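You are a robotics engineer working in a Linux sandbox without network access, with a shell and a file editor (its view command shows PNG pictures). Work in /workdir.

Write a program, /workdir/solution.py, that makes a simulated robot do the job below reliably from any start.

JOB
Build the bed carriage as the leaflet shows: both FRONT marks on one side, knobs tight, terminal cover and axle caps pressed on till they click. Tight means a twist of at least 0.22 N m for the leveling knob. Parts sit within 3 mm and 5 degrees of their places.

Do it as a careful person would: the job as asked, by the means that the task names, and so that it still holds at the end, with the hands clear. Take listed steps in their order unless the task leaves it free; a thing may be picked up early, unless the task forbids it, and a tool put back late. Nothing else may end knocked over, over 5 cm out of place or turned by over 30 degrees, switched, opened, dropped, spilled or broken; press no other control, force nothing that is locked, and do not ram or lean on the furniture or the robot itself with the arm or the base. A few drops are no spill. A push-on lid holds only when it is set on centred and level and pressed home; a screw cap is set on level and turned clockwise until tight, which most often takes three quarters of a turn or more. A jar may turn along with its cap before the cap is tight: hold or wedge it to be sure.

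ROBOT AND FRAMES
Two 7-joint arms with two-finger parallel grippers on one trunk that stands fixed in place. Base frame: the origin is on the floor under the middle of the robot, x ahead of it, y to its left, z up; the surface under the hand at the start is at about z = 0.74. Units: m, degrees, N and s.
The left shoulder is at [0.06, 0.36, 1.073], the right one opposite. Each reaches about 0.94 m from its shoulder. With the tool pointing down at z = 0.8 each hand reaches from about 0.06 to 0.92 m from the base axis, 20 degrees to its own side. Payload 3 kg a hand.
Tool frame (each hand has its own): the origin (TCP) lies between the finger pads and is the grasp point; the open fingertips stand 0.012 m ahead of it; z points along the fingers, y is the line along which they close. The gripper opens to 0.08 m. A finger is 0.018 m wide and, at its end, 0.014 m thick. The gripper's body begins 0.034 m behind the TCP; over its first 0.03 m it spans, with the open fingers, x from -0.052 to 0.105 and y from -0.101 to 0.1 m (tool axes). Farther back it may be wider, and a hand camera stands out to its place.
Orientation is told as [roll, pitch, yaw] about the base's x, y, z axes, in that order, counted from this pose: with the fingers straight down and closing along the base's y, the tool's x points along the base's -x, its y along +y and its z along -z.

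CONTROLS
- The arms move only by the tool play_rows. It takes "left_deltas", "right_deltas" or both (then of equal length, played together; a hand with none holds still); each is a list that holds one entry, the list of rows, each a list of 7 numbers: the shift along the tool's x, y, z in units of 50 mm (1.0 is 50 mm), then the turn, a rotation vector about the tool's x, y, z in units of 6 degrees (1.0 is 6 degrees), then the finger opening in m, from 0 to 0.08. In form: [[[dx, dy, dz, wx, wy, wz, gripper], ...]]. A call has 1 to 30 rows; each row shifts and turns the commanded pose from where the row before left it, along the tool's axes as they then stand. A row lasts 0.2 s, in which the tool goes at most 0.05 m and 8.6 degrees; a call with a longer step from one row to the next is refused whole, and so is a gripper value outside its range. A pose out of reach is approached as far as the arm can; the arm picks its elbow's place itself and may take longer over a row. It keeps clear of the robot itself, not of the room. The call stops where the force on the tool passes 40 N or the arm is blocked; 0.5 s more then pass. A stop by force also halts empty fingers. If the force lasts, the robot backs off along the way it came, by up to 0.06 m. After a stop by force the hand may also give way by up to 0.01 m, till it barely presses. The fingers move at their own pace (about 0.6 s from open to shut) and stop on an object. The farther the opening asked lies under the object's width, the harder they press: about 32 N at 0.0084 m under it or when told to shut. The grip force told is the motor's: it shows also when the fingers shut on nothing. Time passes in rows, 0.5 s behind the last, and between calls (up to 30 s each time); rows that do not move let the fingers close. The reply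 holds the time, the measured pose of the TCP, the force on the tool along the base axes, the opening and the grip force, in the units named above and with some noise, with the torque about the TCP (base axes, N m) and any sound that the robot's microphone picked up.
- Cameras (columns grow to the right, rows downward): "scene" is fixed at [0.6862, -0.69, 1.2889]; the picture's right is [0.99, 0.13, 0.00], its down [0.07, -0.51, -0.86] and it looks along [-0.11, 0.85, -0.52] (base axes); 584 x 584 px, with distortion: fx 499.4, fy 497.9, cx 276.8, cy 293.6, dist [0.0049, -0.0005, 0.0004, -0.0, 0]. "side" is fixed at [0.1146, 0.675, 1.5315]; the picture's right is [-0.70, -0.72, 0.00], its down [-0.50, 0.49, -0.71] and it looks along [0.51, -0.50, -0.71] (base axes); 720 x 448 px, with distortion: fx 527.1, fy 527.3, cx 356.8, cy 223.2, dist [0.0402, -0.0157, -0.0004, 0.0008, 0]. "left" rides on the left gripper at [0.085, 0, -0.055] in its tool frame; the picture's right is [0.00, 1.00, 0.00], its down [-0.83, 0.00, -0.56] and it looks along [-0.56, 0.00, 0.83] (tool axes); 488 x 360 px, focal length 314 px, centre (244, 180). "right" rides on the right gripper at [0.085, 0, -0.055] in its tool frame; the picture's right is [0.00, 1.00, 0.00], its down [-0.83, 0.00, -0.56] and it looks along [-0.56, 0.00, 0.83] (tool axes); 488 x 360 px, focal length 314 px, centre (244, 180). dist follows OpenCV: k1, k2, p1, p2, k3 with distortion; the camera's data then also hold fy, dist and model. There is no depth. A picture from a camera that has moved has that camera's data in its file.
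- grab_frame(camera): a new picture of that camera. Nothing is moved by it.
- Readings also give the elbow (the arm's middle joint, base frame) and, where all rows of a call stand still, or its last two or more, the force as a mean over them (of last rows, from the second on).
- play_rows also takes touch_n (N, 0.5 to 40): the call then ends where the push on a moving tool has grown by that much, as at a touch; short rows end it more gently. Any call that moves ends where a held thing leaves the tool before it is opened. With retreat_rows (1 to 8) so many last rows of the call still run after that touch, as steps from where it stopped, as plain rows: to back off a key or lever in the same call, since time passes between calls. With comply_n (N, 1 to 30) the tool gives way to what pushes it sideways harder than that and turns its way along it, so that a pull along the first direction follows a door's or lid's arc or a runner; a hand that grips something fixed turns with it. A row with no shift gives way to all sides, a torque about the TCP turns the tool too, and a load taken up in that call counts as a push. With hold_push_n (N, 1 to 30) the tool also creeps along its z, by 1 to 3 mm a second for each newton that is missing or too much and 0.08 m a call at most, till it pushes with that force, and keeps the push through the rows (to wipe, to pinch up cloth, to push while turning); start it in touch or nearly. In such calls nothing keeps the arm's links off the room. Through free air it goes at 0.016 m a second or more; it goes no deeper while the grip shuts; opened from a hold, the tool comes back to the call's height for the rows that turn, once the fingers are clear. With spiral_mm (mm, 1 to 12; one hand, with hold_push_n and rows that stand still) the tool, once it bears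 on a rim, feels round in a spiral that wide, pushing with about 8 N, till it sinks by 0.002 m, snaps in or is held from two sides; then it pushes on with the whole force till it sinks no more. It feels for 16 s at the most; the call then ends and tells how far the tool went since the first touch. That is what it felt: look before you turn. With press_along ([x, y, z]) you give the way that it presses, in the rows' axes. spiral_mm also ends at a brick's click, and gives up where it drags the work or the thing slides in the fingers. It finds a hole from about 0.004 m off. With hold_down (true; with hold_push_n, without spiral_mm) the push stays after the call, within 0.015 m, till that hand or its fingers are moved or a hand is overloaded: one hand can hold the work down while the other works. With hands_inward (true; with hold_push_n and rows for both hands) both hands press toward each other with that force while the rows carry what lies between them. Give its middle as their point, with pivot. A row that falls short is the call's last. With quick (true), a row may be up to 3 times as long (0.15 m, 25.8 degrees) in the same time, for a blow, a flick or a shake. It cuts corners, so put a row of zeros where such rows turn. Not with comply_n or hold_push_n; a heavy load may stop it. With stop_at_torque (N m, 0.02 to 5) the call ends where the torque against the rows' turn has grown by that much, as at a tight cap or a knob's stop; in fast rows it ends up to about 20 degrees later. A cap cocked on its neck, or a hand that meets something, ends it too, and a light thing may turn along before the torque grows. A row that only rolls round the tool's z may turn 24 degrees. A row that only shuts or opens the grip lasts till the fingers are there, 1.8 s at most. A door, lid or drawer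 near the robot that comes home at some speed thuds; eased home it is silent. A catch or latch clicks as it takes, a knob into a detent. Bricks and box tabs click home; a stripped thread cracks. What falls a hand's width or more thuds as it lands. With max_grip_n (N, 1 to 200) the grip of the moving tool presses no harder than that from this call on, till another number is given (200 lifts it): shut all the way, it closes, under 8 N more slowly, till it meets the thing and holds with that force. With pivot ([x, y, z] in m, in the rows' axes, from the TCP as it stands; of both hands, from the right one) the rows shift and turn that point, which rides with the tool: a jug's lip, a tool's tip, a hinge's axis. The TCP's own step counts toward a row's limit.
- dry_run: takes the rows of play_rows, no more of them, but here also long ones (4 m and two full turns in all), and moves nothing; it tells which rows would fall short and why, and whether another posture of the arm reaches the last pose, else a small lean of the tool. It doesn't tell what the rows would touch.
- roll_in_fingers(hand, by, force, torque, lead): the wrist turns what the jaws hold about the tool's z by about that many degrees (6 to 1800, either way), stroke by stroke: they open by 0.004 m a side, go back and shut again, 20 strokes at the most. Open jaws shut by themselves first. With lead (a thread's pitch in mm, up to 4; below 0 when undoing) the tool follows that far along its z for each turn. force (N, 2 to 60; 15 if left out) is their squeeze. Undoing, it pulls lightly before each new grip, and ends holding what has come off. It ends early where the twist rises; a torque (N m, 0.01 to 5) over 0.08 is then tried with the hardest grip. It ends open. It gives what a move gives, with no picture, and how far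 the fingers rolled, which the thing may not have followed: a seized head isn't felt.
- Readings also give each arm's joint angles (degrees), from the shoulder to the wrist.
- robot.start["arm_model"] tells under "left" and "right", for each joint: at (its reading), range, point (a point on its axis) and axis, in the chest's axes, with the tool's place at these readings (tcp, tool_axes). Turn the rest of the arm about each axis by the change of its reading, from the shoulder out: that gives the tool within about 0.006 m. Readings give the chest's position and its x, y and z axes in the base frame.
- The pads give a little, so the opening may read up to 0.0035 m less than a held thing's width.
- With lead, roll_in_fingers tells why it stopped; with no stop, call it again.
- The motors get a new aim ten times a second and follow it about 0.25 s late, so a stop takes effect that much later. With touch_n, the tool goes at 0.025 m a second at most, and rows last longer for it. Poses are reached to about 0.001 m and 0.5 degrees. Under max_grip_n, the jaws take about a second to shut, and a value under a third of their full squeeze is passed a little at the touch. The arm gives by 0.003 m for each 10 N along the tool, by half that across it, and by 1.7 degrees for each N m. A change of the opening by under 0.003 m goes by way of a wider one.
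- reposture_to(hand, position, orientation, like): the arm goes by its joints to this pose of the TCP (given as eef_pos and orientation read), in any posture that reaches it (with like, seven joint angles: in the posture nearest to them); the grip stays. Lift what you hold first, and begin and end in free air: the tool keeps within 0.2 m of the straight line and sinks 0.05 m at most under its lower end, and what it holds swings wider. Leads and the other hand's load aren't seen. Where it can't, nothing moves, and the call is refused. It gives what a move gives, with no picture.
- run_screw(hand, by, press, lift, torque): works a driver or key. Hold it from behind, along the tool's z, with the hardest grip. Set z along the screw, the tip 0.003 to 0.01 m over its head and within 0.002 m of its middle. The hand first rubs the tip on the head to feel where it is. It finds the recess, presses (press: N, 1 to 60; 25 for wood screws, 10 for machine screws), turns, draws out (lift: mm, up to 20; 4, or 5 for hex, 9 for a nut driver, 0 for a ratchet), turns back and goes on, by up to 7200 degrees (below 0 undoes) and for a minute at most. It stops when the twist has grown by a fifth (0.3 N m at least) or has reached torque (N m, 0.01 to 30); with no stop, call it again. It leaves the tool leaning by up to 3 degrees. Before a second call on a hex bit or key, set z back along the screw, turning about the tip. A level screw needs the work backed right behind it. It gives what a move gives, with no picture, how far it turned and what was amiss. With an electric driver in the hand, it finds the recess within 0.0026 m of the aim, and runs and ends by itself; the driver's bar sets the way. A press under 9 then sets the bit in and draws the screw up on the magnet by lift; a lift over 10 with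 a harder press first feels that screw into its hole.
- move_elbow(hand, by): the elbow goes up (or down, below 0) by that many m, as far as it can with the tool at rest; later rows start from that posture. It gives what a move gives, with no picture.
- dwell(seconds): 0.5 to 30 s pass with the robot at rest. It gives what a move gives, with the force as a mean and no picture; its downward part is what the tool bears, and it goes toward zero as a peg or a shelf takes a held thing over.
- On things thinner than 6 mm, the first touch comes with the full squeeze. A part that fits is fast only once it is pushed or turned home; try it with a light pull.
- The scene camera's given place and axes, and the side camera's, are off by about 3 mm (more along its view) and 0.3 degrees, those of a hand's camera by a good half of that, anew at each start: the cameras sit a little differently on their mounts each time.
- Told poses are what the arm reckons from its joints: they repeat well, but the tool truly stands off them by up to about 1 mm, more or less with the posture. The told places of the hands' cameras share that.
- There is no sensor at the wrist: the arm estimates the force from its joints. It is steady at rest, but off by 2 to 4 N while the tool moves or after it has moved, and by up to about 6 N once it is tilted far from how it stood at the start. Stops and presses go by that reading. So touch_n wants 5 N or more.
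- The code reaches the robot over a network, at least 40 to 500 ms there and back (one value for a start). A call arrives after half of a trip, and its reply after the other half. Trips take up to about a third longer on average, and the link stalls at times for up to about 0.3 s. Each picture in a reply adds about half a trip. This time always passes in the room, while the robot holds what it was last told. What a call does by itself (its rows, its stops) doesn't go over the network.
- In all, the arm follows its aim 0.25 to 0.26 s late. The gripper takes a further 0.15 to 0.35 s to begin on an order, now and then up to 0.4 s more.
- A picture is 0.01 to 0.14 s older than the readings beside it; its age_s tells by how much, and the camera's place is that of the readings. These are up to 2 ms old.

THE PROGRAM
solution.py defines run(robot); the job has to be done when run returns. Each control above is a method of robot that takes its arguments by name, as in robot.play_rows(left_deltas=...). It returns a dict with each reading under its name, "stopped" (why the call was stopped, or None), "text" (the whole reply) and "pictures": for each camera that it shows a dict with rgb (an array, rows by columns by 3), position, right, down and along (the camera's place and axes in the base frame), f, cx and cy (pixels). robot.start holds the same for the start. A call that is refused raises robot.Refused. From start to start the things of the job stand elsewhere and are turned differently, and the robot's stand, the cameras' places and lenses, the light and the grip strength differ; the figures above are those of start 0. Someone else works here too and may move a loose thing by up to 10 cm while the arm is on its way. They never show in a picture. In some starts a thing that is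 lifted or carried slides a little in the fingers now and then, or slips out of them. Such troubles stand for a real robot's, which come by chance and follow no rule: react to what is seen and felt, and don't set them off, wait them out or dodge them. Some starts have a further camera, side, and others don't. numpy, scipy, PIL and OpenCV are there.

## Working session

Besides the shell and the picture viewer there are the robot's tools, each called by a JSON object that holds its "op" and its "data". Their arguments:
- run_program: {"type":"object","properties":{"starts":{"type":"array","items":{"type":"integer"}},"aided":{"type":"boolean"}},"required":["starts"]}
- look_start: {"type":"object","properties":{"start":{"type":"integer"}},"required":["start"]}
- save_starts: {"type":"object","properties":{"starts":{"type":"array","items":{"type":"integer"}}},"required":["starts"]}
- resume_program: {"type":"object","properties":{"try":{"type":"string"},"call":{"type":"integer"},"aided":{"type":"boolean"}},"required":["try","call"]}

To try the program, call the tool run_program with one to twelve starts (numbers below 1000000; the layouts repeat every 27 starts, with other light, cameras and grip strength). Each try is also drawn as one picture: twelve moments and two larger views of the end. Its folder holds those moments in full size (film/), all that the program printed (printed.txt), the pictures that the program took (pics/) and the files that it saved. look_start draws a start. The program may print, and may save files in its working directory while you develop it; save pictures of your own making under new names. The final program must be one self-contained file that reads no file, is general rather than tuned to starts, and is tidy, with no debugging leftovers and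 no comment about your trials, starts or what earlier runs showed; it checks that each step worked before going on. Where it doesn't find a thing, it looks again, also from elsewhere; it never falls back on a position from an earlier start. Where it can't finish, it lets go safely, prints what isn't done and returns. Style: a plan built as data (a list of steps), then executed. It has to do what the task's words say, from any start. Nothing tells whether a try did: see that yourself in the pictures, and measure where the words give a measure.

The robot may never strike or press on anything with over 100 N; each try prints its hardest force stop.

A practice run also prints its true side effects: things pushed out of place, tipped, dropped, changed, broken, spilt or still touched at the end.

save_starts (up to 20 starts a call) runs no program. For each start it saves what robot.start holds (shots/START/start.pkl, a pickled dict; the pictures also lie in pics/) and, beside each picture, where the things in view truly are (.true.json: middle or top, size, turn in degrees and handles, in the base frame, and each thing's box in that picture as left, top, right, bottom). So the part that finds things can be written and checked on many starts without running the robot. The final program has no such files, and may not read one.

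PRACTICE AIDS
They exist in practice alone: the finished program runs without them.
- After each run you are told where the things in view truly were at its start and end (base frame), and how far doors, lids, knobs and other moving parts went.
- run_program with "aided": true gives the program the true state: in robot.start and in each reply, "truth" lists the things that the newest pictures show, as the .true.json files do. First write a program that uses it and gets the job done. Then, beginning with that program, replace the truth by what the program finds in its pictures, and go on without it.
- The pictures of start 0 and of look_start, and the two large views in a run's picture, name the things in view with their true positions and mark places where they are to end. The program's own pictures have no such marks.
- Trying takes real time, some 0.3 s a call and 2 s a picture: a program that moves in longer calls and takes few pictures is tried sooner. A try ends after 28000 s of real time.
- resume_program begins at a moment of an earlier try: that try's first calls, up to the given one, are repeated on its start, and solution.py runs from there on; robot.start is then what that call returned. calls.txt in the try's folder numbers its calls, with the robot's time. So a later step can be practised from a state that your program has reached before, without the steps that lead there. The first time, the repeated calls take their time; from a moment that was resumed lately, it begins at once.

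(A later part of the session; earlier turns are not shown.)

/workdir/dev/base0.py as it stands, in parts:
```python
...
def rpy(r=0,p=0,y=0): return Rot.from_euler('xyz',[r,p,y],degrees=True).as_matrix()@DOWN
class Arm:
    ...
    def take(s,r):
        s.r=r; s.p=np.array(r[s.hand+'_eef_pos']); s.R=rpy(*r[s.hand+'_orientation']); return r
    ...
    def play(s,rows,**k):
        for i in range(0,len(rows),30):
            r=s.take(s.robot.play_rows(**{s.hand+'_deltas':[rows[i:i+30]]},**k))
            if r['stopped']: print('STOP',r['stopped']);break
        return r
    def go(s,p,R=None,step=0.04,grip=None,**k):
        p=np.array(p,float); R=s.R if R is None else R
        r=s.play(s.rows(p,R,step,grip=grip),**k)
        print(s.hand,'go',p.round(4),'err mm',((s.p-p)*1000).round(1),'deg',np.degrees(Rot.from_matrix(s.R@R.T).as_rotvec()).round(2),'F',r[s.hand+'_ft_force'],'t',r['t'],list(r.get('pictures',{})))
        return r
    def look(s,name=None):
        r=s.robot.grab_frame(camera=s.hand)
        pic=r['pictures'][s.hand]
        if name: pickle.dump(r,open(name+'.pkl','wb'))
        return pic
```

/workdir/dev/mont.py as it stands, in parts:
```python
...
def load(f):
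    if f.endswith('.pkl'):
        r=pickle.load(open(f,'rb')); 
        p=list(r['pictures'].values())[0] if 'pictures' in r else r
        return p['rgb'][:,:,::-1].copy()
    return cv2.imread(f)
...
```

View /workdir/tmp/a.png

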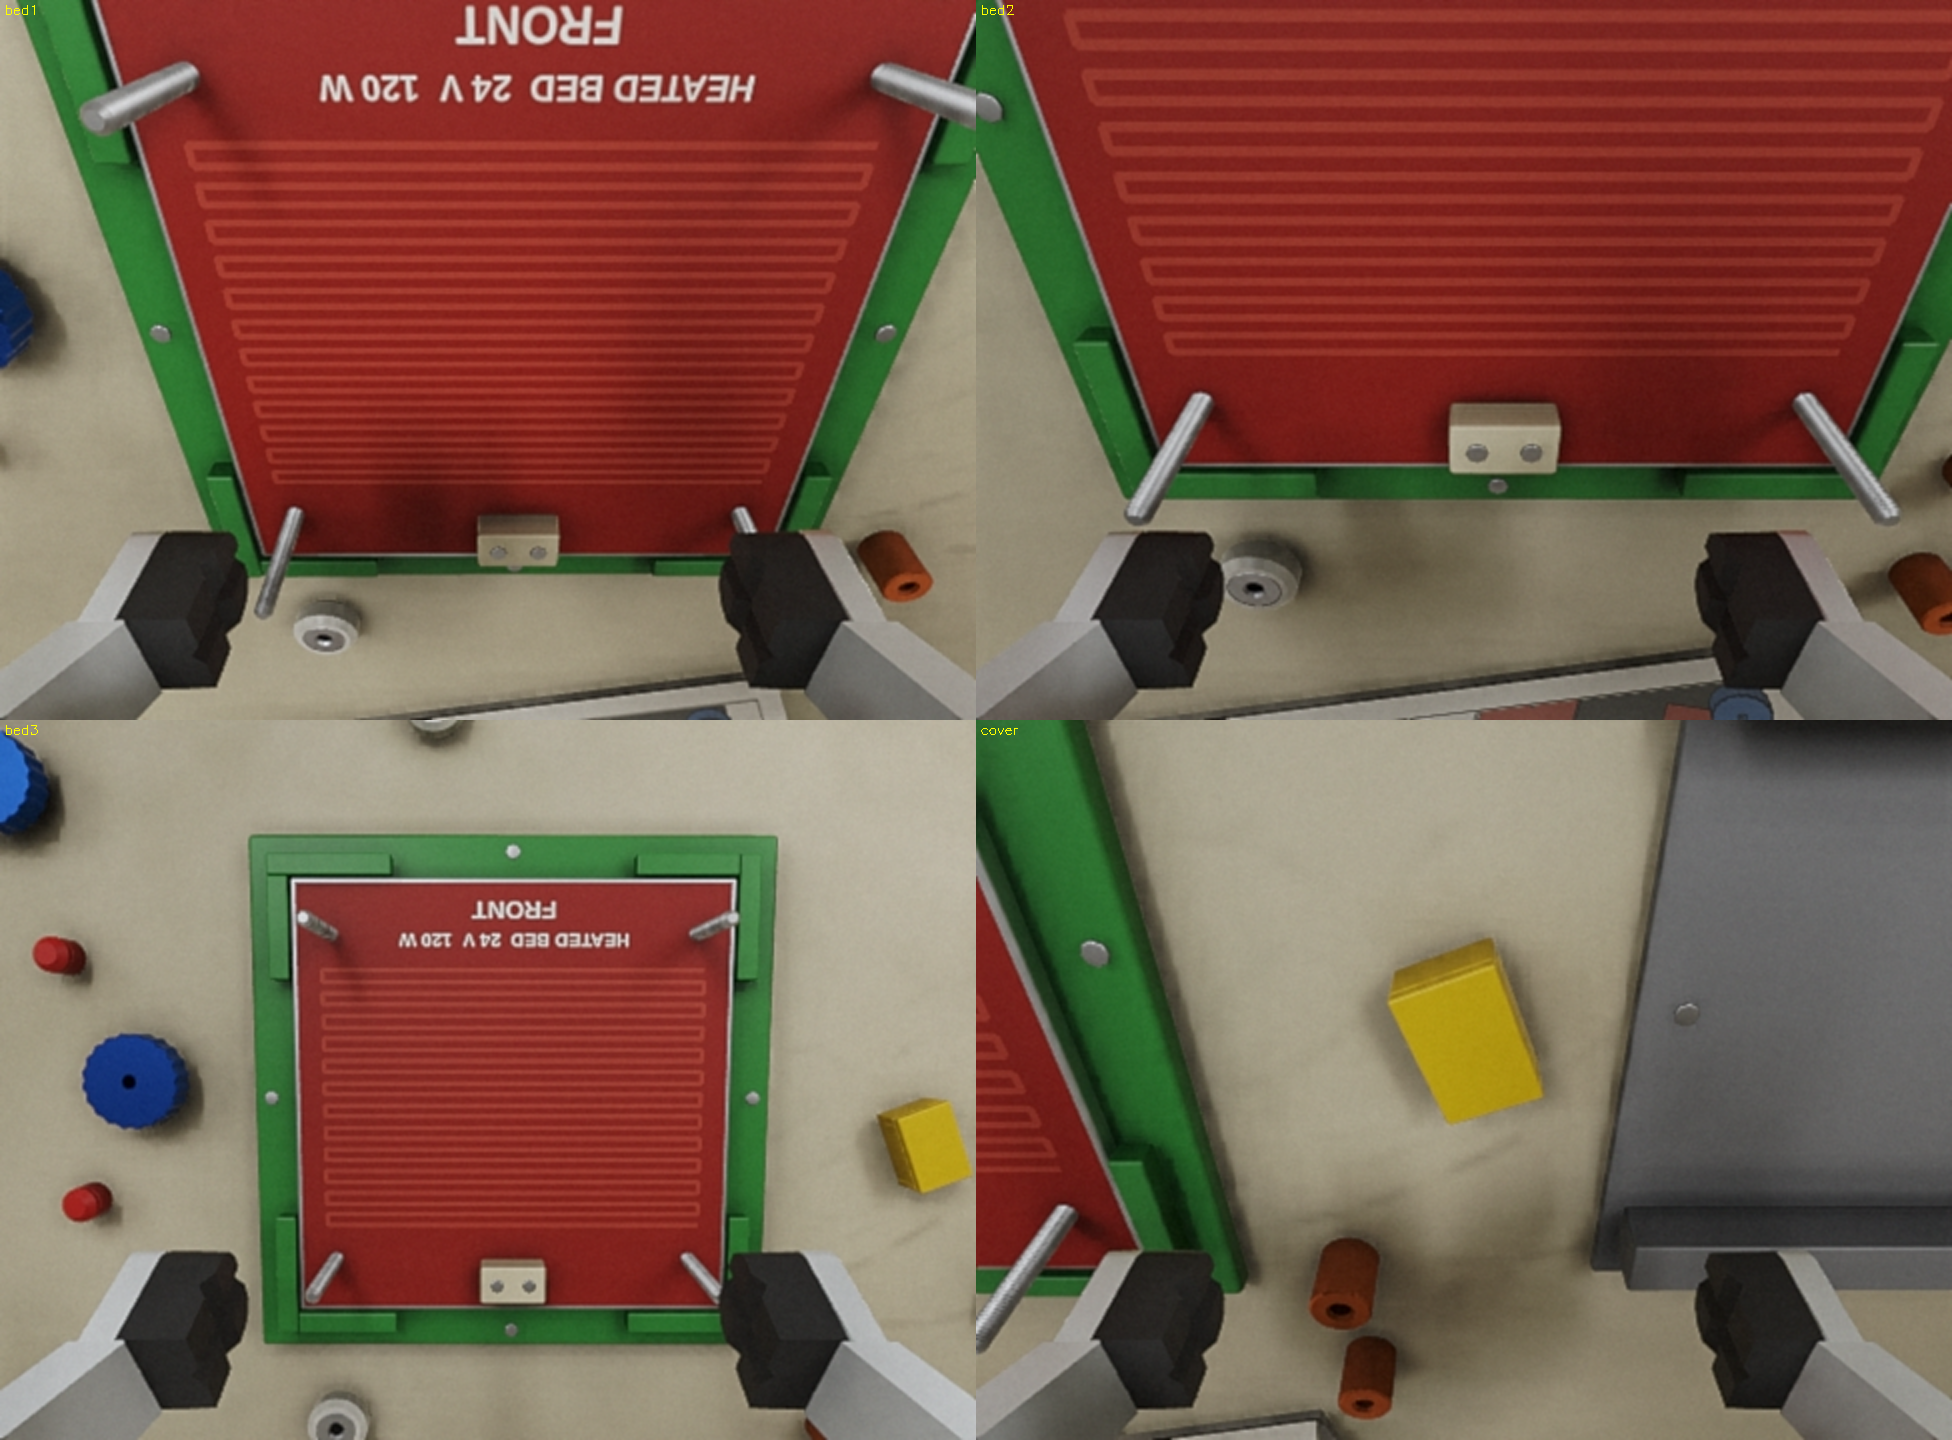

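View /workdir/tmp/b.png

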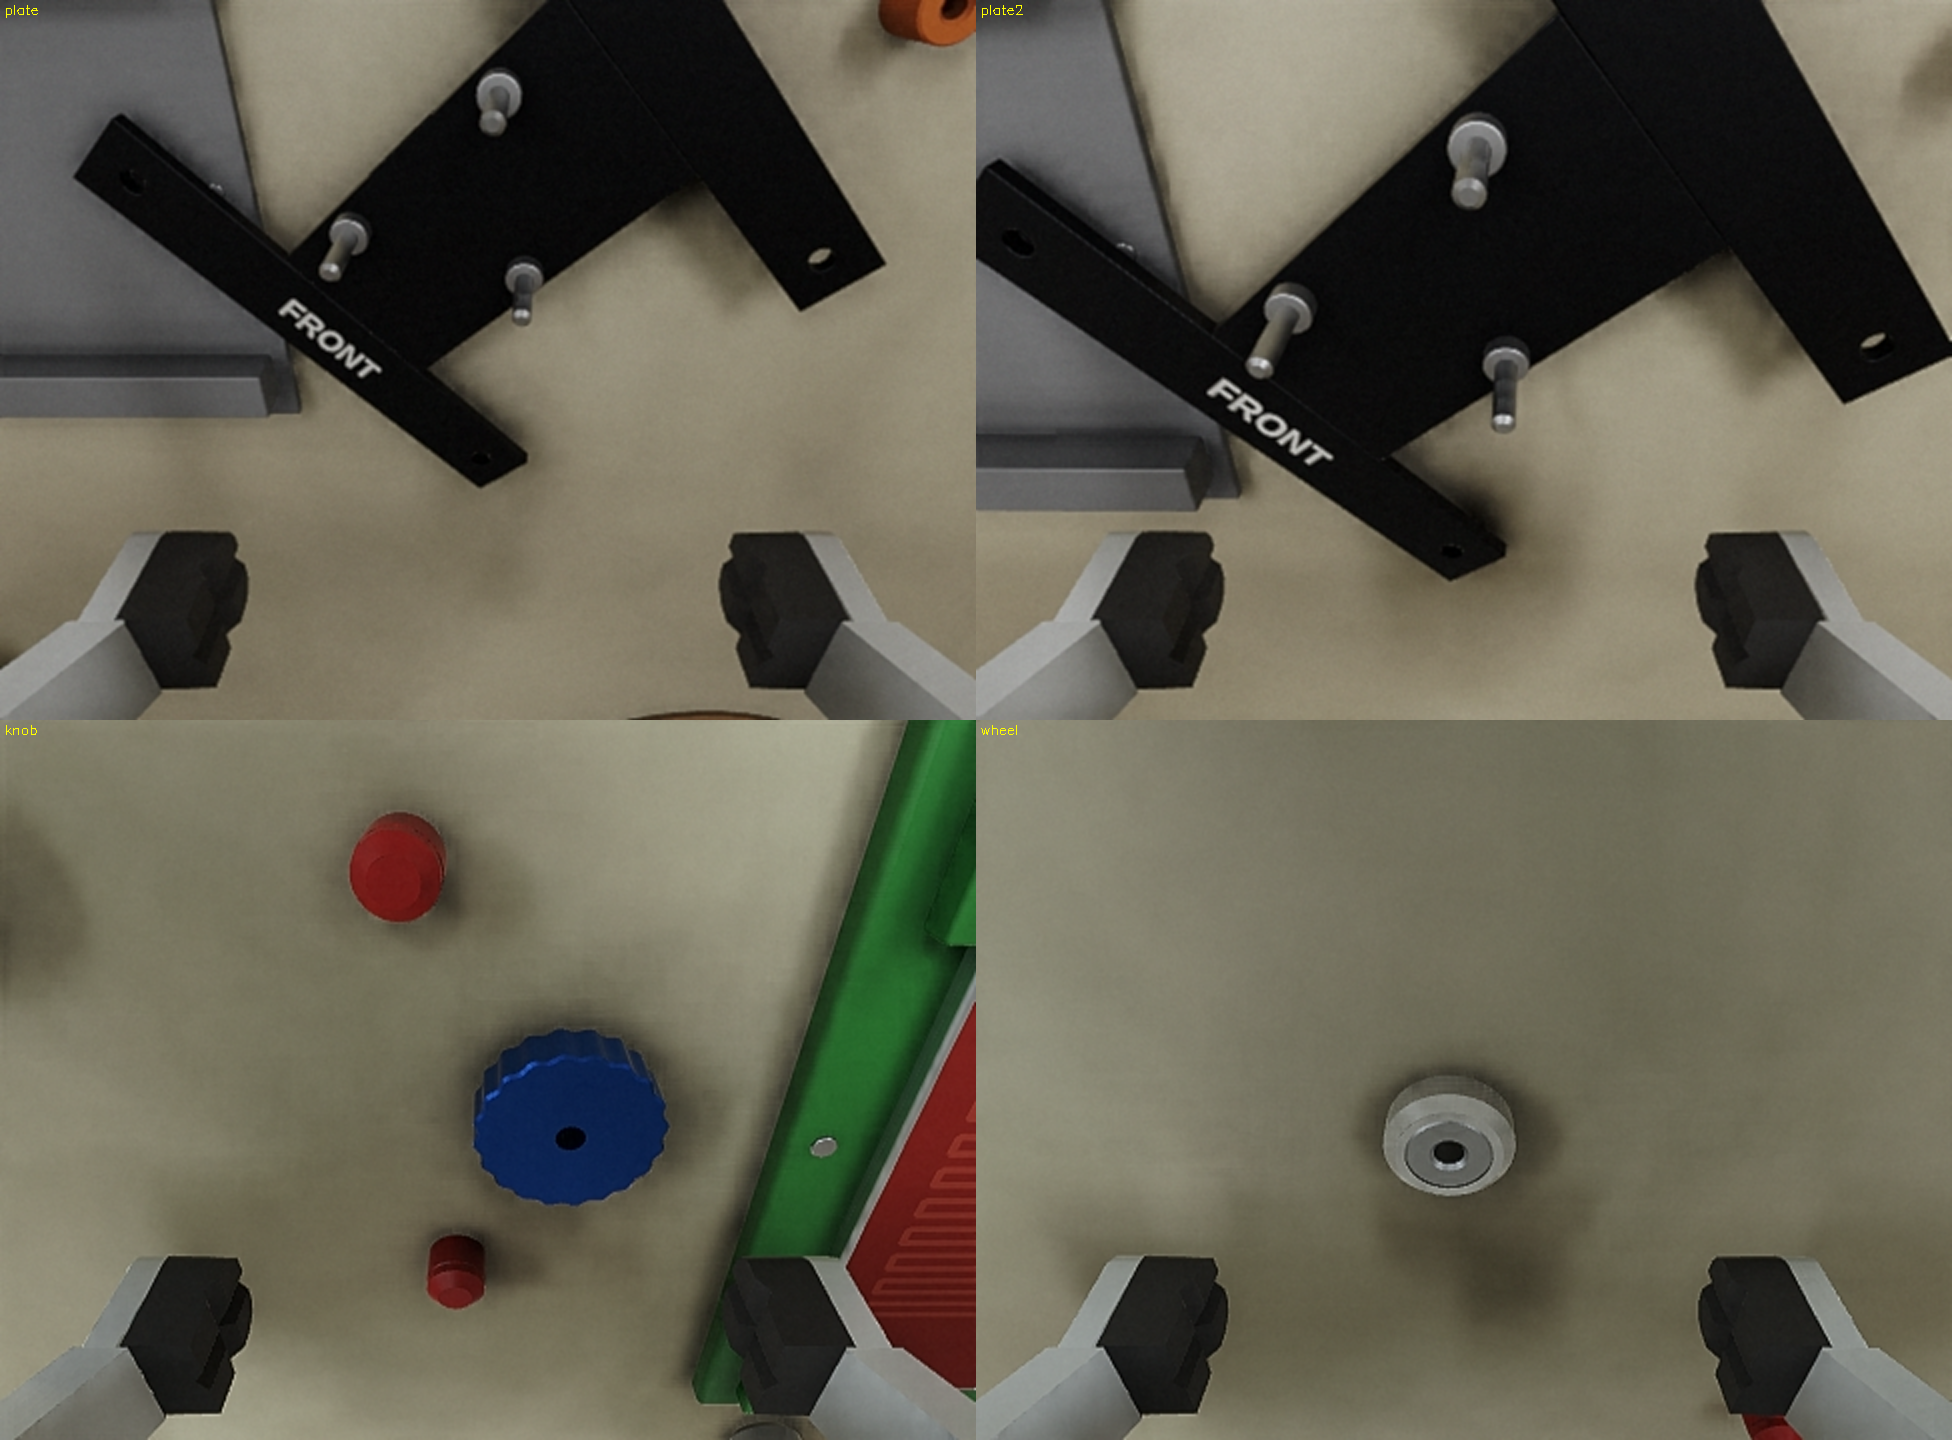

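View /workdir/runs/003_start0/film.png

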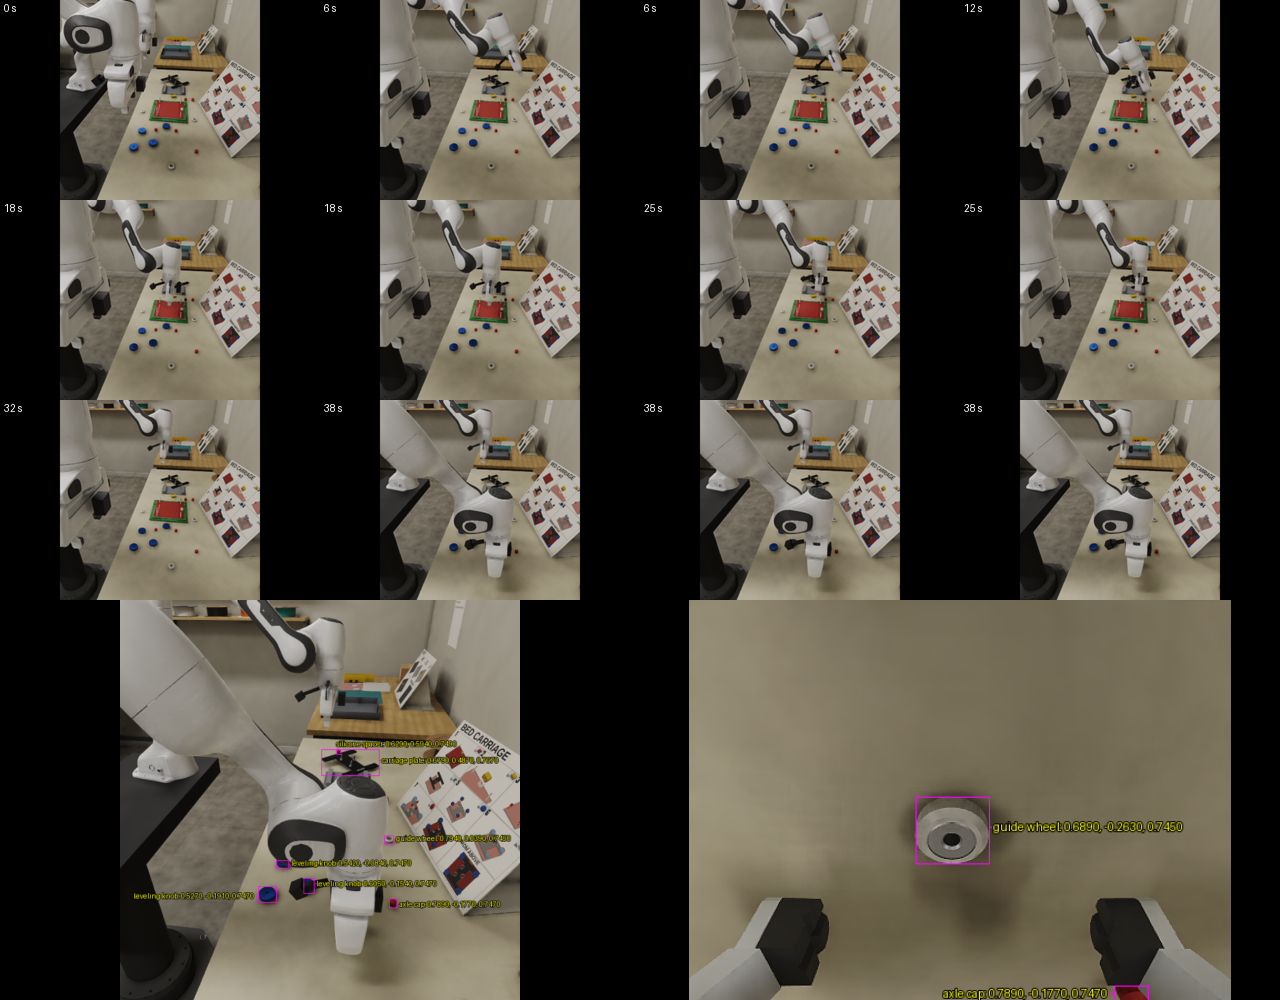

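```bash
cd /workdir; ls runs/003_start0/film; python3 - <<'E'
import pickle
r=pickle.load(open('runs/003_start0/bed3.pkl','rb'))
print(r['text'],r['taken']); print({k:v for k,v in r['pictures']['left'].items() if k!='rgb'}); print(r['truth'] if not isinstance(r['truth'],list) else r['truth'][:5])
E
head -45 runs/003_start0/printed.txt
```

```text
00_0s.png
01_6s.png
02_6s.png
03_12s.png
04_18s.png
05_18s.png
06_25s.png
07_25s.png
08_32s.png
09_38s.png
10_38s.png
11_38s.png
taken 
{'position': array([0.6321, 0.0998, 0.9897]), 'right': array([-2.0e-04,  1.0e+00,  1.9e-03]), 'down': array([0.9966, 0.    , 0.0825]), 'along': array([ 0.0825,  0.002 , -0.9966]), 'f': 313.9, 'cx': 244.0, 'cy': 180.0, 'age_s': 0.118}
[{'name': 'silicone spacer', 'centre': [0.753, 0.239, 0.749], 'size': [0.016, 0.016, 0.018], 'yaw': 87.0, 'tilt': 0, 'foot_top_z': [0.74, 0.758]}, {'name': 'silicone spacer', 'centre': [0.646, 0.54, 0.749], 'size': [0.016, 0.016, 0.018], 'yaw': 80.0, 'tilt': 0, 'foot_top_z': [0.74, 0.758]}, {'name': 'silicone spacer', 'centre': [0.797, 0.241, 0.749], 'size': [0.016, 0.016, 0.018], 'yaw': -135.0, 'tilt': 0, 'foot_top_z': [0.74, 0.758]}, {'name': 'silicone spacer', 'centre': [0.629, 0.594, 0.749], 'size': [0.016, 0.016, 0.018], 'yaw': 165.0, 'tilt': 0, 'foot_top_z': [0.74, 0.758]}, {'name': 'carriage plate', 'centre': [0.679, 0.487, 0.767], 'size': [0.16, 0.148, 0.029], 'yaw': 43.0, 'tilt': 6, 'foot_top_z': [0.744, 0.789]}]
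right go [ 0.5  -0.42  1.05] err mm [ 0.1 -0.2 -0.4] deg [0.1 0.1 0.3] F [1.1, 0.1, -0.1] t 1.7 []
t: 1.7
left_eef_pos: [0.5239, 0.1952, 1.0366]
left_orientation: [0.0, 0.1, -0.1]
left_ft_force: [-0.2, 0.4, -0.5]
left_ft_torque: [-0.07, 0.09, 0.03]
left_opening: 0.08
left_grasp_force: 0.0
left_joint angles: [14.8, -7.1, 4.6, 132.2, 0.7, 55.0, 18.9]
left_elbow: [0.099, 0.343, 1.3969]
right_eef_pos: [0.5001, -0.4202, 1.0496]
right_orientation: [0.1, 0.1, 0.3]
right_ft_force: [1.1, 0.1, -0.1]
right_ft_torque: [0.06, 0.0, -0.02]
right_opening: 0.08
right_grasp_force: 0.1
right_joint angles: [-0.5, -16.4, -7.1, 139.7, -2.2, 56.6, -6.3]
right_elbow: [0.0488, -0.3701, 1.3991]
right joints allow a turn about the tool's z of: [130.0, -240.0]
chest position: [-0.0, 0.0, 1.073]
chest axes: [[1.0, -0.0001, 0.0], [0.0001, 1.0, -0.0001], [0.0, 0.0001, 1.0]]
left go [0.72 0.05 0.98] err mm [-0.2 -0.1 -0.1] deg [ 0.09  0.3  -0.15] F [-1.9, -0.5, 0.6] t 4.0 []
left go [0.8  0.14 0.98] err mm [-0.3  0.3  0.4] deg [-0.35 -0.2   0.2 ] F [-2.3, -1.9, 0.9] t 6.3 []
left go [ 0.8  -0.02  0.98] err mm [-0.2  1.4 -0.4] deg [ 0.43 -0.2  -0.05] F [-1.3, 0.0, 0.5] t 8.8 []
left go [0.76 0.14 0.88] err mm [-0.1 -2.4 -0.8] deg [ 0.09 -0.   -0.15] F [-0.9, -1.8, -1.1] t 11.2 []
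left go [ 0.76 -0.02  0.88] err mm [0.7 0.9 0.9] deg [-0.26  0.2   0.15] F [-0.5, -0.9, 0.4] t 13.4 []
t: 13.4
left_eef_pos: [0.7607, -0.0191, 0.8809]
left_orientation: [-0.3, -29.8, 0.3]
left_ft_force: [-0.5, -0.9, 0.4]
left_ft_torque: [-0.04, 0.09, 0.28]
left_opening: 0.08
left_grasp_force: 0.0
left_joint angles: [31.5, 47.7, -3.3, 83.6, -28.8, 25.2, 53.7]
left_elbow: [0.309, 0.213, 1.225]
right_eef_pos: [0.5002, -0.4197, 1.0496]
right_orientation: [-0.1, 0.1, 0.2]
right_ft_force: [0.4, -0.5, 0.4]
right_ft_torque: [0.18, 0.05, -0.04]
right_opening: 0.08
right_grasp_force: 0.0
right_joint angles: [-0.5, -16.4, -7.0, 139.7, -2.4, 56.7, -6.1]
right_elbow: [0.0488, -0.3701, 1.3991]
left joints allow a turn about the tool's z of: [280.0, -110.0]
chest position: [-0.0, 0.0002, 1.073]
```

```bash
cd /workdir; cat > tmp/reach.py <<'E'
import pickle,numpy as np,cv2,json,glob
for s in range(27):
    d=pickle.load(open(f'shots/{s}/start.pkl','rb'))
    p=d['pictures']['scene']
    hsv=cv2.cvtColor(p['rgb'],cv2.COLOR_RGB2HSV)
    m=((hsv[...,0]>40)&(hsv[...,0]<80)&(hsv[...,1]>110)&(hsv[...,2]>40)).astype(np.uint8)
    n,l,st,c=cv2.connectedComponentsWithStats(cv2.dilate(m,np.ones((5,5))))
    k=1+np.argmax(st[1:,4]); v,u=np.nonzero((l==k)&(m>0))
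    ray=p['along']+np.outer((u-p['cx'])/p['f'],p['right'])+np.outer((v-p['cy'])/p['fy'],p['down'])
    P=p['position']+ray*((0.745-p['position'][2])/ray[:,2])[:,None]
    (cx,cy),(w,h),a=cv2.minAreaRect((P[:,:2]*1000).astype(np.float32))
    c=np.array([cx,cy])/1000
    S={'L':np.array([.06,.36]),'R':np.array([.06,-.36])}
    far=[c+[.062,.062],c+[.062,-.062]]
    th={}
    for f in glob.glob(f'shots/{s}/pics/*.true.json'):
        for t in json.load(open(f))['things']: th[(t['name'],tuple(t['centre']))]=t
    mx=max((min(np.linalg.norm(np.array(t['centre'][:2])-q) for q in S.values()),t['name']) for t in th.values())
    print(s,c.round(3),'%.0fx%.0f a%.0f'%(w,h,(a+45)%90-45),'farL: L%.3f R%.3f farR: L%.3f R%.3f'%tuple(np.linalg.norm(f-S[k]) for f in far for k in 'LR'),'mid L%.3f R%.3f'%tuple(np.linalg.norm(c-S[k]) for k in 'LR'),'max %.3f %s'%(mx[0],mx[1][:8]),d['chest position'],d['arm_model']['left']['point'][0])
E
python3 tmp/reach.py
```

```text
0 [0.663 0.112] 197x209 a0 farL: L0.690 R0.853 farR: L0.733 R0.781 mid L0.652 R0.766 max 0.801 guide wh [-0.0, -0.0001, 1.073] [0.06, 0.36, 0.0]
1 [ 0.614 -0.089] 201x216 a0 farL: L0.727 R0.700 farR: L0.800 R0.650 mid L0.713 R0.616 max 0.676 axle cap [0.0, 0.0002, 1.0732] [0.06, 0.36, 0.0]
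2 [0.65  0.021] 199x202 a0 farL: L0.709 R0.788 farR: L0.766 R0.726 mid L0.681 R0.702 max 0.813 axle cap [-0.0001, -0.0001, 1.0729] [0.06, 0.36, 0.0]
3 [ 0.757 -0.104] 201x221 a0 farL: L0.859 R0.823 farR: L0.923 R0.784 mid L0.837 R0.743 max 0.834 silicone [-0.0001, -0.0002, 1.0728] [0.06, 0.36, 0.0]
4 [0.715 0.046] 217x205 a-0 farL: L0.760 R0.856 farR: L0.810 R0.795 mid L0.726 R0.771 max 0.862 axle cap [-0.0001, -0.0001, 1.073] [0.06, 0.36, 0.0]
5 [0.665 0.055] 203x214 a0 farL: L0.710 R0.819 farR: L0.761 R0.754 mid L0.677 R0.733 max 0.747 silicone [-0.0001, 0.0001, 1.0732] [0.06, 0.36, 0.0]
6 [ 0.704 -0.088] 206x212 a1 farL: L0.805 R0.781 farR: L0.871 R0.737 mid L0.784 R0.699 max 0.803 axle cap [-0.0001, 0.0002, 1.0731] [0.06, 0.36, 0.0]
7 [ 0.62 -0.05] 209x226 a0 farL: L0.713 R0.724 farR: L0.781 R0.669 mid L0.694 R0.640 max 0.729 guide wh [0.0001, -0.0001, 1.0731] [0.06, 0.36, 0.0]
8 [0.665 0.057] 208x209 a-0 farL: L0.709 R0.822 farR: L0.760 R0.756 mid L0.677 R0.735 max 0.837 guide wh [0.0001, -0.0001, 1.073] [0.06, 0.36, 0.0]
9 [ 0.758 -0.033] 218x211 a-0 farL: L0.829 R0.854 farR: L0.885 R0.805 mid L0.801 R0.771 max 0.860 axle cap [-0.0, -0.0001, 1.0729] [0.06, 0.36, 0.0]
10 [0.713 0.052] 222x209 a-0 farL: L0.756 R0.857 farR: L0.805 R0.796 mid L0.722 R0.772 max 0.857 axle cap [-0.0, 0.0001, 1.0731] [0.06, 0.36, 0.0]
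11 [0.716 0.108] 203x229 a0 farL: L0.742 R0.892 farR: L0.783 R0.825 mid L0.702 R0.806 max 0.865 guide wh [-0.0002, -0.0002, 1.0731] [0.06, 0.36, 0.0]
12 [0.811 0.016] 200x212 a0 farL: L0.860 R0.923 farR: L0.908 R0.871 mid L0.825 R0.840 max 0.829 axle cap [0.0, -0.0001, 1.0733] [0.06, 0.36, 0.0]
13 [0.711 0.069] 201x216 a0 farL: L0.749 R0.866 farR: L0.796 R0.802 mid L0.713 R0.780 max 0.789 axle cap [-0.0001, 0.0, 1.0728] [0.06, 0.36, 0.0]
14 [0.612 0.09 ] 227x204 a-1 farL: L0.648 R0.799 farR: L0.698 R0.726 mid L0.614 R0.712 max 0.803 axle cap [-0.0, 0.0, 1.073] [0.06, 0.36, 0.0]
15 [0.763 0.055] 204x213 a0 farL: L0.803 R0.901 farR: L0.848 R0.842 mid L0.766 R0.816 max 0.818 axle cap [0.0001, 0.0001, 1.0729] [0.06, 0.36, 0.0]
16 [0.763 0.016] 220x206 a-0 farL: L0.815 R0.881 farR: L0.866 R0.827 mid L0.782 R0.797 max 0.877 axle cap [-0.0, 0.0, 1.073] [0.06, 0.36, 0.0]
17 [0.668 0.103] 202x215 a0 farL: L0.698 R0.852 farR: L0.742 R0.781 mid L0.660 R0.765 max 0.794 guide wh [0.0001, -0.0001, 1.073] [0.06, 0.36, 0.0]
18 [0.656 0.06 ] 205x221 a0 farL: L0.700 R0.816 farR: L0.751 R0.749 mid L0.667 R0.730 max 0.780 guide wh [0.0, 0.0001, 1.0731] [0.06, 0.36, 0.0]
19 [ 0.606 -0.041] 198x208 a0 farL: L0.696 R0.718 farR: L0.764 R0.661 mid L0.678 R0.633 max 0.743 silicone [0.0, 0.0, 1.0729] [0.06, 0.36, 0.0]
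20 [0.762 0.005] 216x200 a-0 farL: L0.818 R0.875 farR: L0.871 R0.822 mid L0.787 R0.791 max 0.808 axle cap [0.0, -0.0, 1.073] [0.06, 0.36, 0.0]
21 [0.712 0.019] 211x212 a0 farL: L0.767 R0.839 farR: L0.820 R0.781 mid L0.736 R0.754 max 0.850 silicone [0.0, -0.0001, 1.073] [0.06, 0.36, 0.0]
22 [ 0.6   -0.031] 201x206 a0 farL: L0.686 R0.717 farR: L0.753 R0.658 mid L0.667 R0.632 max 0.746 guide wh [0.0002, -0.0, 1.0731] [0.06, 0.36, 0.0]
23 [0.544 0.05 ] 56x213 a0 farL: L0.600 R0.721 farR: L0.661 R0.647 mid L0.575 R0.634 max 0.774 guide wh [0.0, 0.0001, 1.0731] [0.06, 0.36, 0.0]
24 [ 0.674 -0.112] 226x217 a-0 farL: L0.791 R0.744 farR: L0.861 R0.701 mid L0.774 R0.662 max 0.750 guide wh [-0.0002, 0.0001, 1.073] [0.06, 0.36, 0.0]
25 [ 0.602 -0.082] 205x218 a0 farL: L0.714 R0.693 farR: L0.787 R0.642 mid L0.700 R0.609 max 0.722 axle cap [-0.0, 0.0002, 1.0732] [0.06, 0.36, 0.0]
26 [ 0.769 -0.082] 211x212 a-0 farL: L0.860 R0.843 farR: L0.921 R0.801 mid L0.836 R0.762 max 0.854 guide wh [-0.0001, -0.0001, 1.073] [0.06, 0.36, 0.0]
```

```bash
cd /workdir; cat > tmp/kin.py <<'E'
import pickle,numpy as np
from scipy.spatial.transform import Rotation as Rot
from scipy.optimize import minimize
d=pickle.load(open('shots/0/start.pkl','rb'))
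def fk(m,q):
    R=np.eye(3);t=np.zeros(3)
    for i in range(7):
        Ri=Rot.from_rotvec(np.array(m['axis'][i])/np.linalg.norm(m['axis'][i])*np.radians(q[i]-m['at'][i])).as_matrix()
        p=np.array(m['point'][i]); t=t+R@(p-Ri@p); R=R@Ri
    return R@m['tcp']+t+[0,0,1.073], R@np.array(m['tool_axes']).T
if __name__=='__main__':
  m=d['arm_model']['left']
  print(fk(m,[31.5,47.7,-3.3,83.6,-28.8,25.2,53.7]))
  for z in (0.75,0.79,0.83,0.9):
    for tilt in (0,5,10,15,20,30,40):
        zt=np.array([np.sin(np.radians(tilt)),0,-np.cos(np.radians(tilt))])
        r=minimize(lambda q:-fk(m,q)[0][0]*100,[0,50,0,60,0,70,0],method='SLSQP',bounds=m['range'],constraints=[{'type':'eq','fun':lambda q:np.r_[(fk(m,q)[0][1:]-[0.36,z])*100,(fk(m,q)[1][:2,2]-zt[:2])*100]}],options=dict(maxiter=500))
        print(z,tilt,round(fk(m,r.x)[0][0]-0.06,3),r.x.round(0))
E
python3 tmp/kin.py
```

```text
(array([ 0.76052899, -0.01871585,  0.88013785]), array([[-8.67675705e-01, -2.44996715e-03,  4.97127537e-01],
       [-3.31517691e-03,  9.99995117e-01, -8.59687015e-04],
       [-4.97123003e-01, -2.39253413e-03, -8.67677886e-01]]))
0.75 0 0.798 [-0. 85.  0. 27.  0. 69.  0.]
0.75 5 0.814 [-0. 85.  0. 27.  0. 63.  0.]
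0.75 10 0.829 [-0. 86.  0. 27.  0. 57.  0.]
0.75 15 0.843 [-0. 87.  0. 27.  0. 51.  0.]
0.75 20 0.855 [-0. 88.  0. 27.  0. 45.  0.]
0.75 30 0.874 [-0. 90.  0. 27.  0. 33.  0.]
0.75 40 0.885 [-0. 93.  0. 27.  0. 20. -0.]
0.79 0 0.803 [-0. 81.  0. 27.  0. 72. -0.]
0.79 5 0.82 [-0. 82.  0. 27.  0. 66.  0.]
0.79 10 0.836 [-0. 83.  0. 27.  0. 60. -0.]
0.79 15 0.85 [-0. 84.  0. 27.  0. 54. -0.]
0.79 20 0.863 [-0. 85.  0. 27.  0. 48.  0.]
0.79 30 0.884 [-0. 87.  0. 27.  0. 36.  0.]
0.79 40 0.897 [-0. 90.  0. 27.  0. 23.  0.]
0.83 0 0.806 [-0. 78.  0. 27.  0. 75.  0.]
0.83 5 0.824 [-0. 79.  0. 27.  0. 69. -0.]
0.83 10 0.84 [-0. 80.  0. 27.  0. 64.  0.]
0.83 15 0.855 [-0. 81.  0. 27.  0. 58. -0.]
0.83 20 0.869 [-0. 82.  0. 27.  0. 52. -0.]
0.83 30 0.891 [-0. 84.  0. 27.  0. 39.  0.]
0.83 40 0.906 [-0. 87.  0. 27.  0. 27. -0.]
0.9 0 0.807 [-0. 73.  0. 27.  0. 81.  0.]
0.9 5 0.825 [-0. 73.  0. 27.  0. 75.  0.]
0.9 10 0.842 [-0. 74.  0. 27.  0. 69.  0.]
0.9 15 0.858 [-0. 75.  0. 27.  0. 63.  0.]
0.9 20 0.873 [-0. 76.  0. 27.  0. 57.  0.]
0.9 30 0.898 [-0. 78.  0. 27.  0. 45.  0.]
0.9 40 0.916 [-0. 81.  0. 27.  0. 32. -0.]
```

```bash
cd /workdir; cat > dev/util.py <<'E'
import pickle,numpy as np,cv2
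def pic(f):
    r=pickle.load(open(f,'rb')); return list(r['pictures'].values())[0] if 'pictures' in r else r
def proj(p,P):
    d=np.asarray(P)-p['position']; z=d@p['along']
    return np.stack([p['cx']+p['f']*(d@p['right'])/z,p['cy']+p['f']*(d@p['down'])/z],-1)
def ray(p,u,v): return p['along']+(u-p['cx'])/p['f']*p['right']+(v-p['cy'])/p['f']*p['down']
def onz(p,u,v,z):
    r=ray(p,u,v); return p['position']+r*(z-p['position'][2])/r[2]
def tri(obs):
    A=np.zeros((3,3));b=np.zeros(3)
    for p,u,v in obs:
        r=ray(p,u,v);r/=np.linalg.norm(r);M=np.eye(3)-np.outer(r,r);A+=M;b+=M@p['position']
    X=np.linalg.solve(A,b); return X,[ (proj(p,X)-[u,v]).round(1) for p,u,v in obs]
E
python3 - <<'E'
import sys; sys.path.insert(0,'dev')
from util import *
np.set_printoptions(precision=4,suppress=True)
b1,b2,b3,cv,p1,p2=[pic(f'runs/003_start0/{n}.pkl') for n in ['bed1','bed2','bed3','cover','plate','plate2']]
def o(p,x,y,c,r): return (p,(x-976*c+.5)/2-.5,(y-720*r+.5)/2-.5)
print('tip far -y',tri([o(b1,261,612,0,0),o(b2,1136,517,1,0),o(b3,313,1297,0,1)]))
print('foot far -y',tri([o(b1,295,513,0,0),o(b2,1202,400,1,0),o(b3,336,1258,0,1)]))
print('foot far +y',tri([o(b1,740,513,0,0),o(b2,1804,401,1,0),o(b3,688,1259,0,1),o(cv,1065,1214,1,1)]))
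print('tip far +y',tri([o(b2,1889,517,1,0),o(b3,716,1297,0,1)]))
print('tip near -y',tri([o(b1,95,118,0,0),o(b3,303,917,0,1)]))
print('foot near -y',tri([o(b1,185,76,0,0),o(b3,331,934,0,1)]))
print('foot near +y',tri([o(b1,886,77,0,0),o(b3,696,934,0,1)]))
print('screw1',tri([o(b1,498,552,0,0),o(b2,1477,452,1,0),o(b3,497,1286,0,1)]))
print('screw2',tri([o(b1,538,552,0,0),o(b2,1531,452,1,0),o(b3,529,1286,0,1)]))
for u,v in [(292,879),(737,880),(302,1307),(724,1307)]: print(onz(*o(b3,u,v,0,1),0.749))
for u,v in [(481,1268),(546,1268),(481,1303),(546,1303)]: print(onz(*o(b3,u,v,0,1),0.759))
E
```

```text
tip far -y (array([0.7217, 0.0411, 0.786 ]), [array([0.6, 0.1]), array([-0. , -0.1]), array([-0.5, -0.1])])
foot far -y (array([0.7209, 0.0414, 0.7525]), [array([-0. , -0.3]), array([-0.7,  0.3]), array([0.4, 0.1])])
foot far +y (array([0.7211, 0.1775, 0.7531]), [array([ 0., -0.]), array([0.2, 0.5]), array([-0.1, -0.1]), array([ 0. , -0.3])])
tip far +y (array([0.7207, 0.1764, 0.7876]), [array([-1.7,  0.8]), array([ 0.7, -0.6])])
tip near -y (array([0.5971, 0.0417, 0.7874]), [array([-0.9, -0.4]), array([0.3, 0.2])])
foot near -y (array([0.5973, 0.0421, 0.7541]), [array([-0.,  0.]), array([0., 0.])])
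foot near +y (array([0.5973, 0.1767, 0.7549]), [array([-0.1,  0. ]), array([ 0.1, -0. ])])
screw1 (array([0.7282, 0.1035, 0.7617]), [array([ 0.2, -0. ]), array([-0.4,  0.1]), array([ 0.1, -0. ])])
screw2 (array([0.7282, 0.1154, 0.7617]), [array([ 0.1, -0.1]), array([-0.2,  0.1]), array([ 0., -0.])])
[0.5763 0.0267 0.749 ]
[0.5766 0.1935 0.749 ]
[0.7421 0.0264 0.749 ]
[0.7422 0.1938 0.749 ]
[0.7223 0.0974 0.759 ]
[0.7223 0.122  0.759 ]
[0.736  0.0974 0.759 ]
[0.736  0.1221 0.759 ]
```

```bash
cd /workdir; cat dev/base0.py - > solution.py <<'E'
def run(robot):
    L=Arm(robot,'left'); R=Arm(robot,'right')
    def st(A,tag):
        r=A.r; h=A.hand
        print(tag,r[h+'_eef_pos'],r[h+'_orientation'],'F',r[h+'_ft_force'],'open',r[h+'_opening'],r[h+'_grasp_force'],'t',r['t'],r['stopped'])
    def tr(name,near):
        r=robot.grab_frame(camera='left')
        T=[t for t in r['truth'] if t['name']==name]
        print('   truth',min(T,key=lambda t:np.linalg.norm(np.array(t['centre'][:2])-near[:2])))
        return r
    L.go([0.6,0.15,0.9],rpy()); st(L,'moved')
    for i in range(3):
        L.play([[0,0,0,0,0,0,.08]]); st(L,'zero')
    L.take(robot.dwell(seconds=1)); st(L,'dwell')
    for i in range(4):
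        L.play([[0.3/50,0,0,0,0,0,.08]]); st(L,'x-0.3')
    for i in range(3):
        L.play([[0,-0.3/50,0,0,0,0,.08]]); st(L,'y-0.3')
    for i in range(3):
        L.play([[0,0,0,0,0,0.2/6,.08]]); st(L,'yaw.2')
    L.play([[0,0.8,0,0,0,0,.08]]*3+[[0,0,0,0,0,0,.08]]*3); st(L,'y+120 with zeros')
    L.play([[0,-0.8,0,0,0,0,.08]]*3); st(L,'y-120')
    L.play([[0,0,0,0,0,0,.08]]*3); st(L,'zeros')
    # look at the left fingers with the right camera
    L.go([0.58,0.10,0.93],rpy(0,0,0))
    R.go([0.58,-0.13,1.0],rpy(0,0,90)@Rot.from_euler('y',0,degrees=True).as_matrix())
    R.go([0.58,-0.02,0.90],rpy(0,-45,90)); R.look('fing1')
    R.go([0.58,-0.15,0.95],rpy(0,-45,90))
    R.go([0.5,-0.35,1.0],rpy())
    # grasp a spacer 3 mm off along x
    s=np.array([0.753,0.239,0.749])
    L.go([s[0]-0.003,s[1],0.82],rpy(),grip=0.035); L.look('sp0')
    L.go([s[0]-0.003,s[1],0.756],rpy(),step=0.02); L.look('sp1')
    L.play([[0,0,0,0,0,0,0.0]],max_grip_n=10); L.grip=0; st(L,'closed'); pickle.dump(tr('silicone spacer',s),open('sp2.pkl','wb'))
    L.play([[0,0,0,0,0,0,0.0]]*3,max_grip_n=200); st(L,'closed hard'); pickle.dump(tr('silicone spacer',s),open('sp3.pkl','wb'))
    L.go([s[0]-0.003,s[1],0.82],rpy()); pickle.dump(tr('silicone spacer',s),open('sp4.pkl','wb'))
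    L.go([0.7211-0.003,0.177,0.82],rpy());L.go([0.7211-0.003,0.177,0.808],rpy()); L.look('sp5')
    L.go([s[0]-0.003,s[1],0.82],rpy())
    L.go([s[0]-0.003,s[1],0.757],rpy(),step=0.02)
    L.play([[0,0,0,0,0,0,0.035]]); L.grip=0.035
    L.go([s[0]-0.003,s[1],0.82],rpy())
    s=np.array([0.797,0.241,0.749])
    L.go([s[0],s[1],0.82],rpy(0,-25,0))
    L.go([s[0],s[1],0.757],rpy(0,-25,0),step=0.02); L.look('sp6')
    L.play([[0,0,0,0,0,0,0.0]],max_grip_n=15); L.grip=0; st(L,'closed'); pickle.dump(tr('silicone spacer',s),open('sp7.pkl','wb'))
    L.go([s[0],s[1],0.80]); pickle.dump(tr('silicone spacer',s),open('sp8.pkl','wb'))
    print(L.r['text'])
E
```

```text
(no output)
```

{"op": "run_program", "data": {"starts": [0], "aided": true}}

```text
start 0: the program ran to its end; ended at 66 s after 48 calls; force stops 1, the hardest at 40 N; side effects: bc spacer2 is still touched; picture: runs/004_start0/film.png
truly, at the start (base frame, m): silicone spacer middle [0.753, 0.239, 0.749], turned 87.0 degrees; silicone spacer middle [0.646, 0.54, 0.749], turned 80.0 degrees; silicone spacer middle [0.797, 0.241, 0.749], turned -135.0 degrees; silicone spacer middle [0.629, 0.594, 0.749], turned 165.0 degrees; carriage plate middle [0.679, 0.487, 0.767], turned 43.0 degrees; guide wheel middle [0.794, 0.039, 0.745], turned -63.0 degrees; guide wheel middle [0.689, -0.263, 0.745], turned 87.0 degrees; guide wheel middle [0.511, 0.08, 0.745], turned 117.0 degrees; terminal cover middle [0.678, 0.271, 0.747], turned 21.0 degrees; leveling knob middle [0.542, -0.084, 0.747], turned -101.0 degrees; leveling knob middle [0.527, -0.191, 0.747], turned -110.0 degrees; leveling knob middle [0.653, -0.035, 0.747], turned 169.0 degrees; leveling knob middle [0.605, -0.154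, 0.747], turned -169.0 degrees; axle cap middle [0.605, -0.064, 0.747], turned -61.0 degrees; axle cap middle [0.702, -0.058, 0.747], turned -74.0 degrees; axle cap middle [0.789, -0.177, 0.747], turned -118.0 degrees
truly, at the end (base frame, m): silicone spacer middle [0.753, 0.239, 0.749], turned 87.0 degrees; silicone spacer middle [0.646, 0.54, 0.749], turned 80.0 degrees; silicone spacer middle [0.797, 0.241, 0.793], turned -135.0 degrees; silicone spacer middle [0.629, 0.594, 0.749], turned 165.0 degrees; carriage plate middle [0.679, 0.487, 0.767], turned 43.0 degrees; guide wheel middle [0.794, 0.039, 0.745], turned -63.0 degrees; guide wheel middle [0.689, -0.263, 0.745], turned 87.0 degrees; guide wheel middle [0.511, 0.08, 0.745], turned 117.0 degrees; terminal cover middle [0.678, 0.271, 0.747], turned 21.0 degrees; leveling knob middle [0.542, -0.084, 0.747], turned -101.0 degrees; leveling knob middle [0.527, -0.191, 0.747], turned -110.0 degrees; leveling knob middle [0.653, -0.035, 0.747], turned 169.0 degrees; leveling knob middle [0.605, -0.154, 0.747], turned -169.0 degrees; axle cap middle [0.605, -0.064, 0.747], turned -61.0 degrees; axle cap middle [0.702, -0.058, 0.747], turned -74.0 degrees; axle cap middle [0.789, -0.177, 0.747], turned -118.0 degrees
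1] F [-2.2, -1.1, -0.8] open 0.015 31.6 t 45.2 None
   truth {'name': 'silicone spacer', 'centre': [0.753, 0.238, 0.749], 'size': [0.016, 0.016, 0.018], 'yaw': 87.0, 'tilt': 0, 'foot_top_z': [0.74, 0.758]}
left go [0.75  0.239 0.82 ] err mm [-0.1  0.1 -0.5] deg [ 0.1  0.1 -0.1] F [-1.1, -1.0, -0.4] t 47.2 []
   truth {'name': 'silicone spacer', 'centre': [0.753, 0.239, 0.809], 'size': [0.016, 0.016, 0.018], 'yaw': 87.0, 'tilt': 0, 'foot_top_z': [0.8, 0.818]}
left go [0.7181 0.177  0.82  ] err mm [ 0.3 -0.1  0.3] deg [0.  0.  0.1] F [-1.1, -0.4, -0.5] t 49.0 []
left go [0.7181 0.177  0.808 ] err mm [ 0.1 -0.2  0.5] deg [-0.1  0.1  0. ] F [-0.7, -1.5, -0.1] t 50.1 []
left go [0.75  0.239 0.82 ] err mm [-0.5  0.1 -0.6] deg [-0.2  0.1  0. ] F [-0.6, -0.5, -0.7] t 52.0 []
left go [0.75  0.239 0.757] err mm [0.8 0.  2.3] deg [ 0.  -0.3  0.1] F [-2.7, 0.9, 4.6] t 53.7 []
left go [0.75  0.239 0.82 ] err mm [-0.9 -2.6 -2.7] deg [ 0.  -0.2  0.1] F [-1.1, -0.5, -0.3] t 56.9 []
left go [0.797 0.241 0.82 ] err mm [ 0.3 -0.2  0.6] deg [-0.09  0.3  -0.04] F [-0.9, -1.2, -0.4] t 58.6 []
left go [0.797 0.241 0.757] err mm [0.4 0.2 0.2] deg [ 0.09 -0.1  -0.06] F [-0.6, -0.4, -0.3] t 60.2 []
closed [0.7971, 0.2413, 0.7567] [0.1, -25.0, -0.1] F [-0.7, 0.3, -0.3] open 0.0156 13.5 t 63.1 None
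   truth {'name': 'silicone spacer', 'centre': [0.797, 0.241, 0.75], 'size': [0.016, 0.016, 0.018], 'yaw': -135.0, 'tilt': 0, 'foot_top_z': [0.741, 0.759]}
left go [0.797 0.241 0.8  ] err mm [ 0.3  0.3 -1. ] deg [0. 0. 0.] F [-0.7, 0.0, -0.8] t 64.9 []
   truth {'name': 'silicone spacer', 'centre': [0.797, 0.241, 0.793], 'size': [0.016, 0.016, 0.018], 'yaw': -135.0, 'tilt': 0, 'foot_top_z': [0.784, 0.802]}
t: 64.9
left_eef_pos: [0.7973, 0.2413, 0.799]
left_orientation: [0.1, -25.0, -0.1]
left_ft_force: [-0.7, 0.0, -0.8]
left_ft_torque: [-0.19, 0.03, 0.09]
left_opening: 0.0156
left_grasp_force: 12.9
left_joint angles: [12.6, 49.1, -4.2, 95.9, -7.1, 10.6, 17.2]
left_elbow: [0.3469, 0.302, 1.218]
right_eef_pos: [0.5005, -0.3495, 1.0014]
right_orientation: [-0.5, 0.0, -0.1]
right_ft_force: [1.0, -0.8, 1.1]
right_ft_torque: [0.08, 0.1, 0.06]
right_opening: 0.08
right_grasp_force: 0.2
right_joint angles: [-26.3, -14.7, 27.6, 144.1, 8.3, 49.2, -4.8]
right_elbow: [0.069, -0.3219, 1.3971]
left joints allow a turn about the tool's z of: [260.0, -140.0]
chest position: [0.0002, -0.0001, 1.073]
chest axes: [[1.0, 0.0, -0.0002], [0.0, 1.0, 0.0], [0.0002, 0.0, 1.0]]
stops so far: 1, the hardest at 40 N
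```

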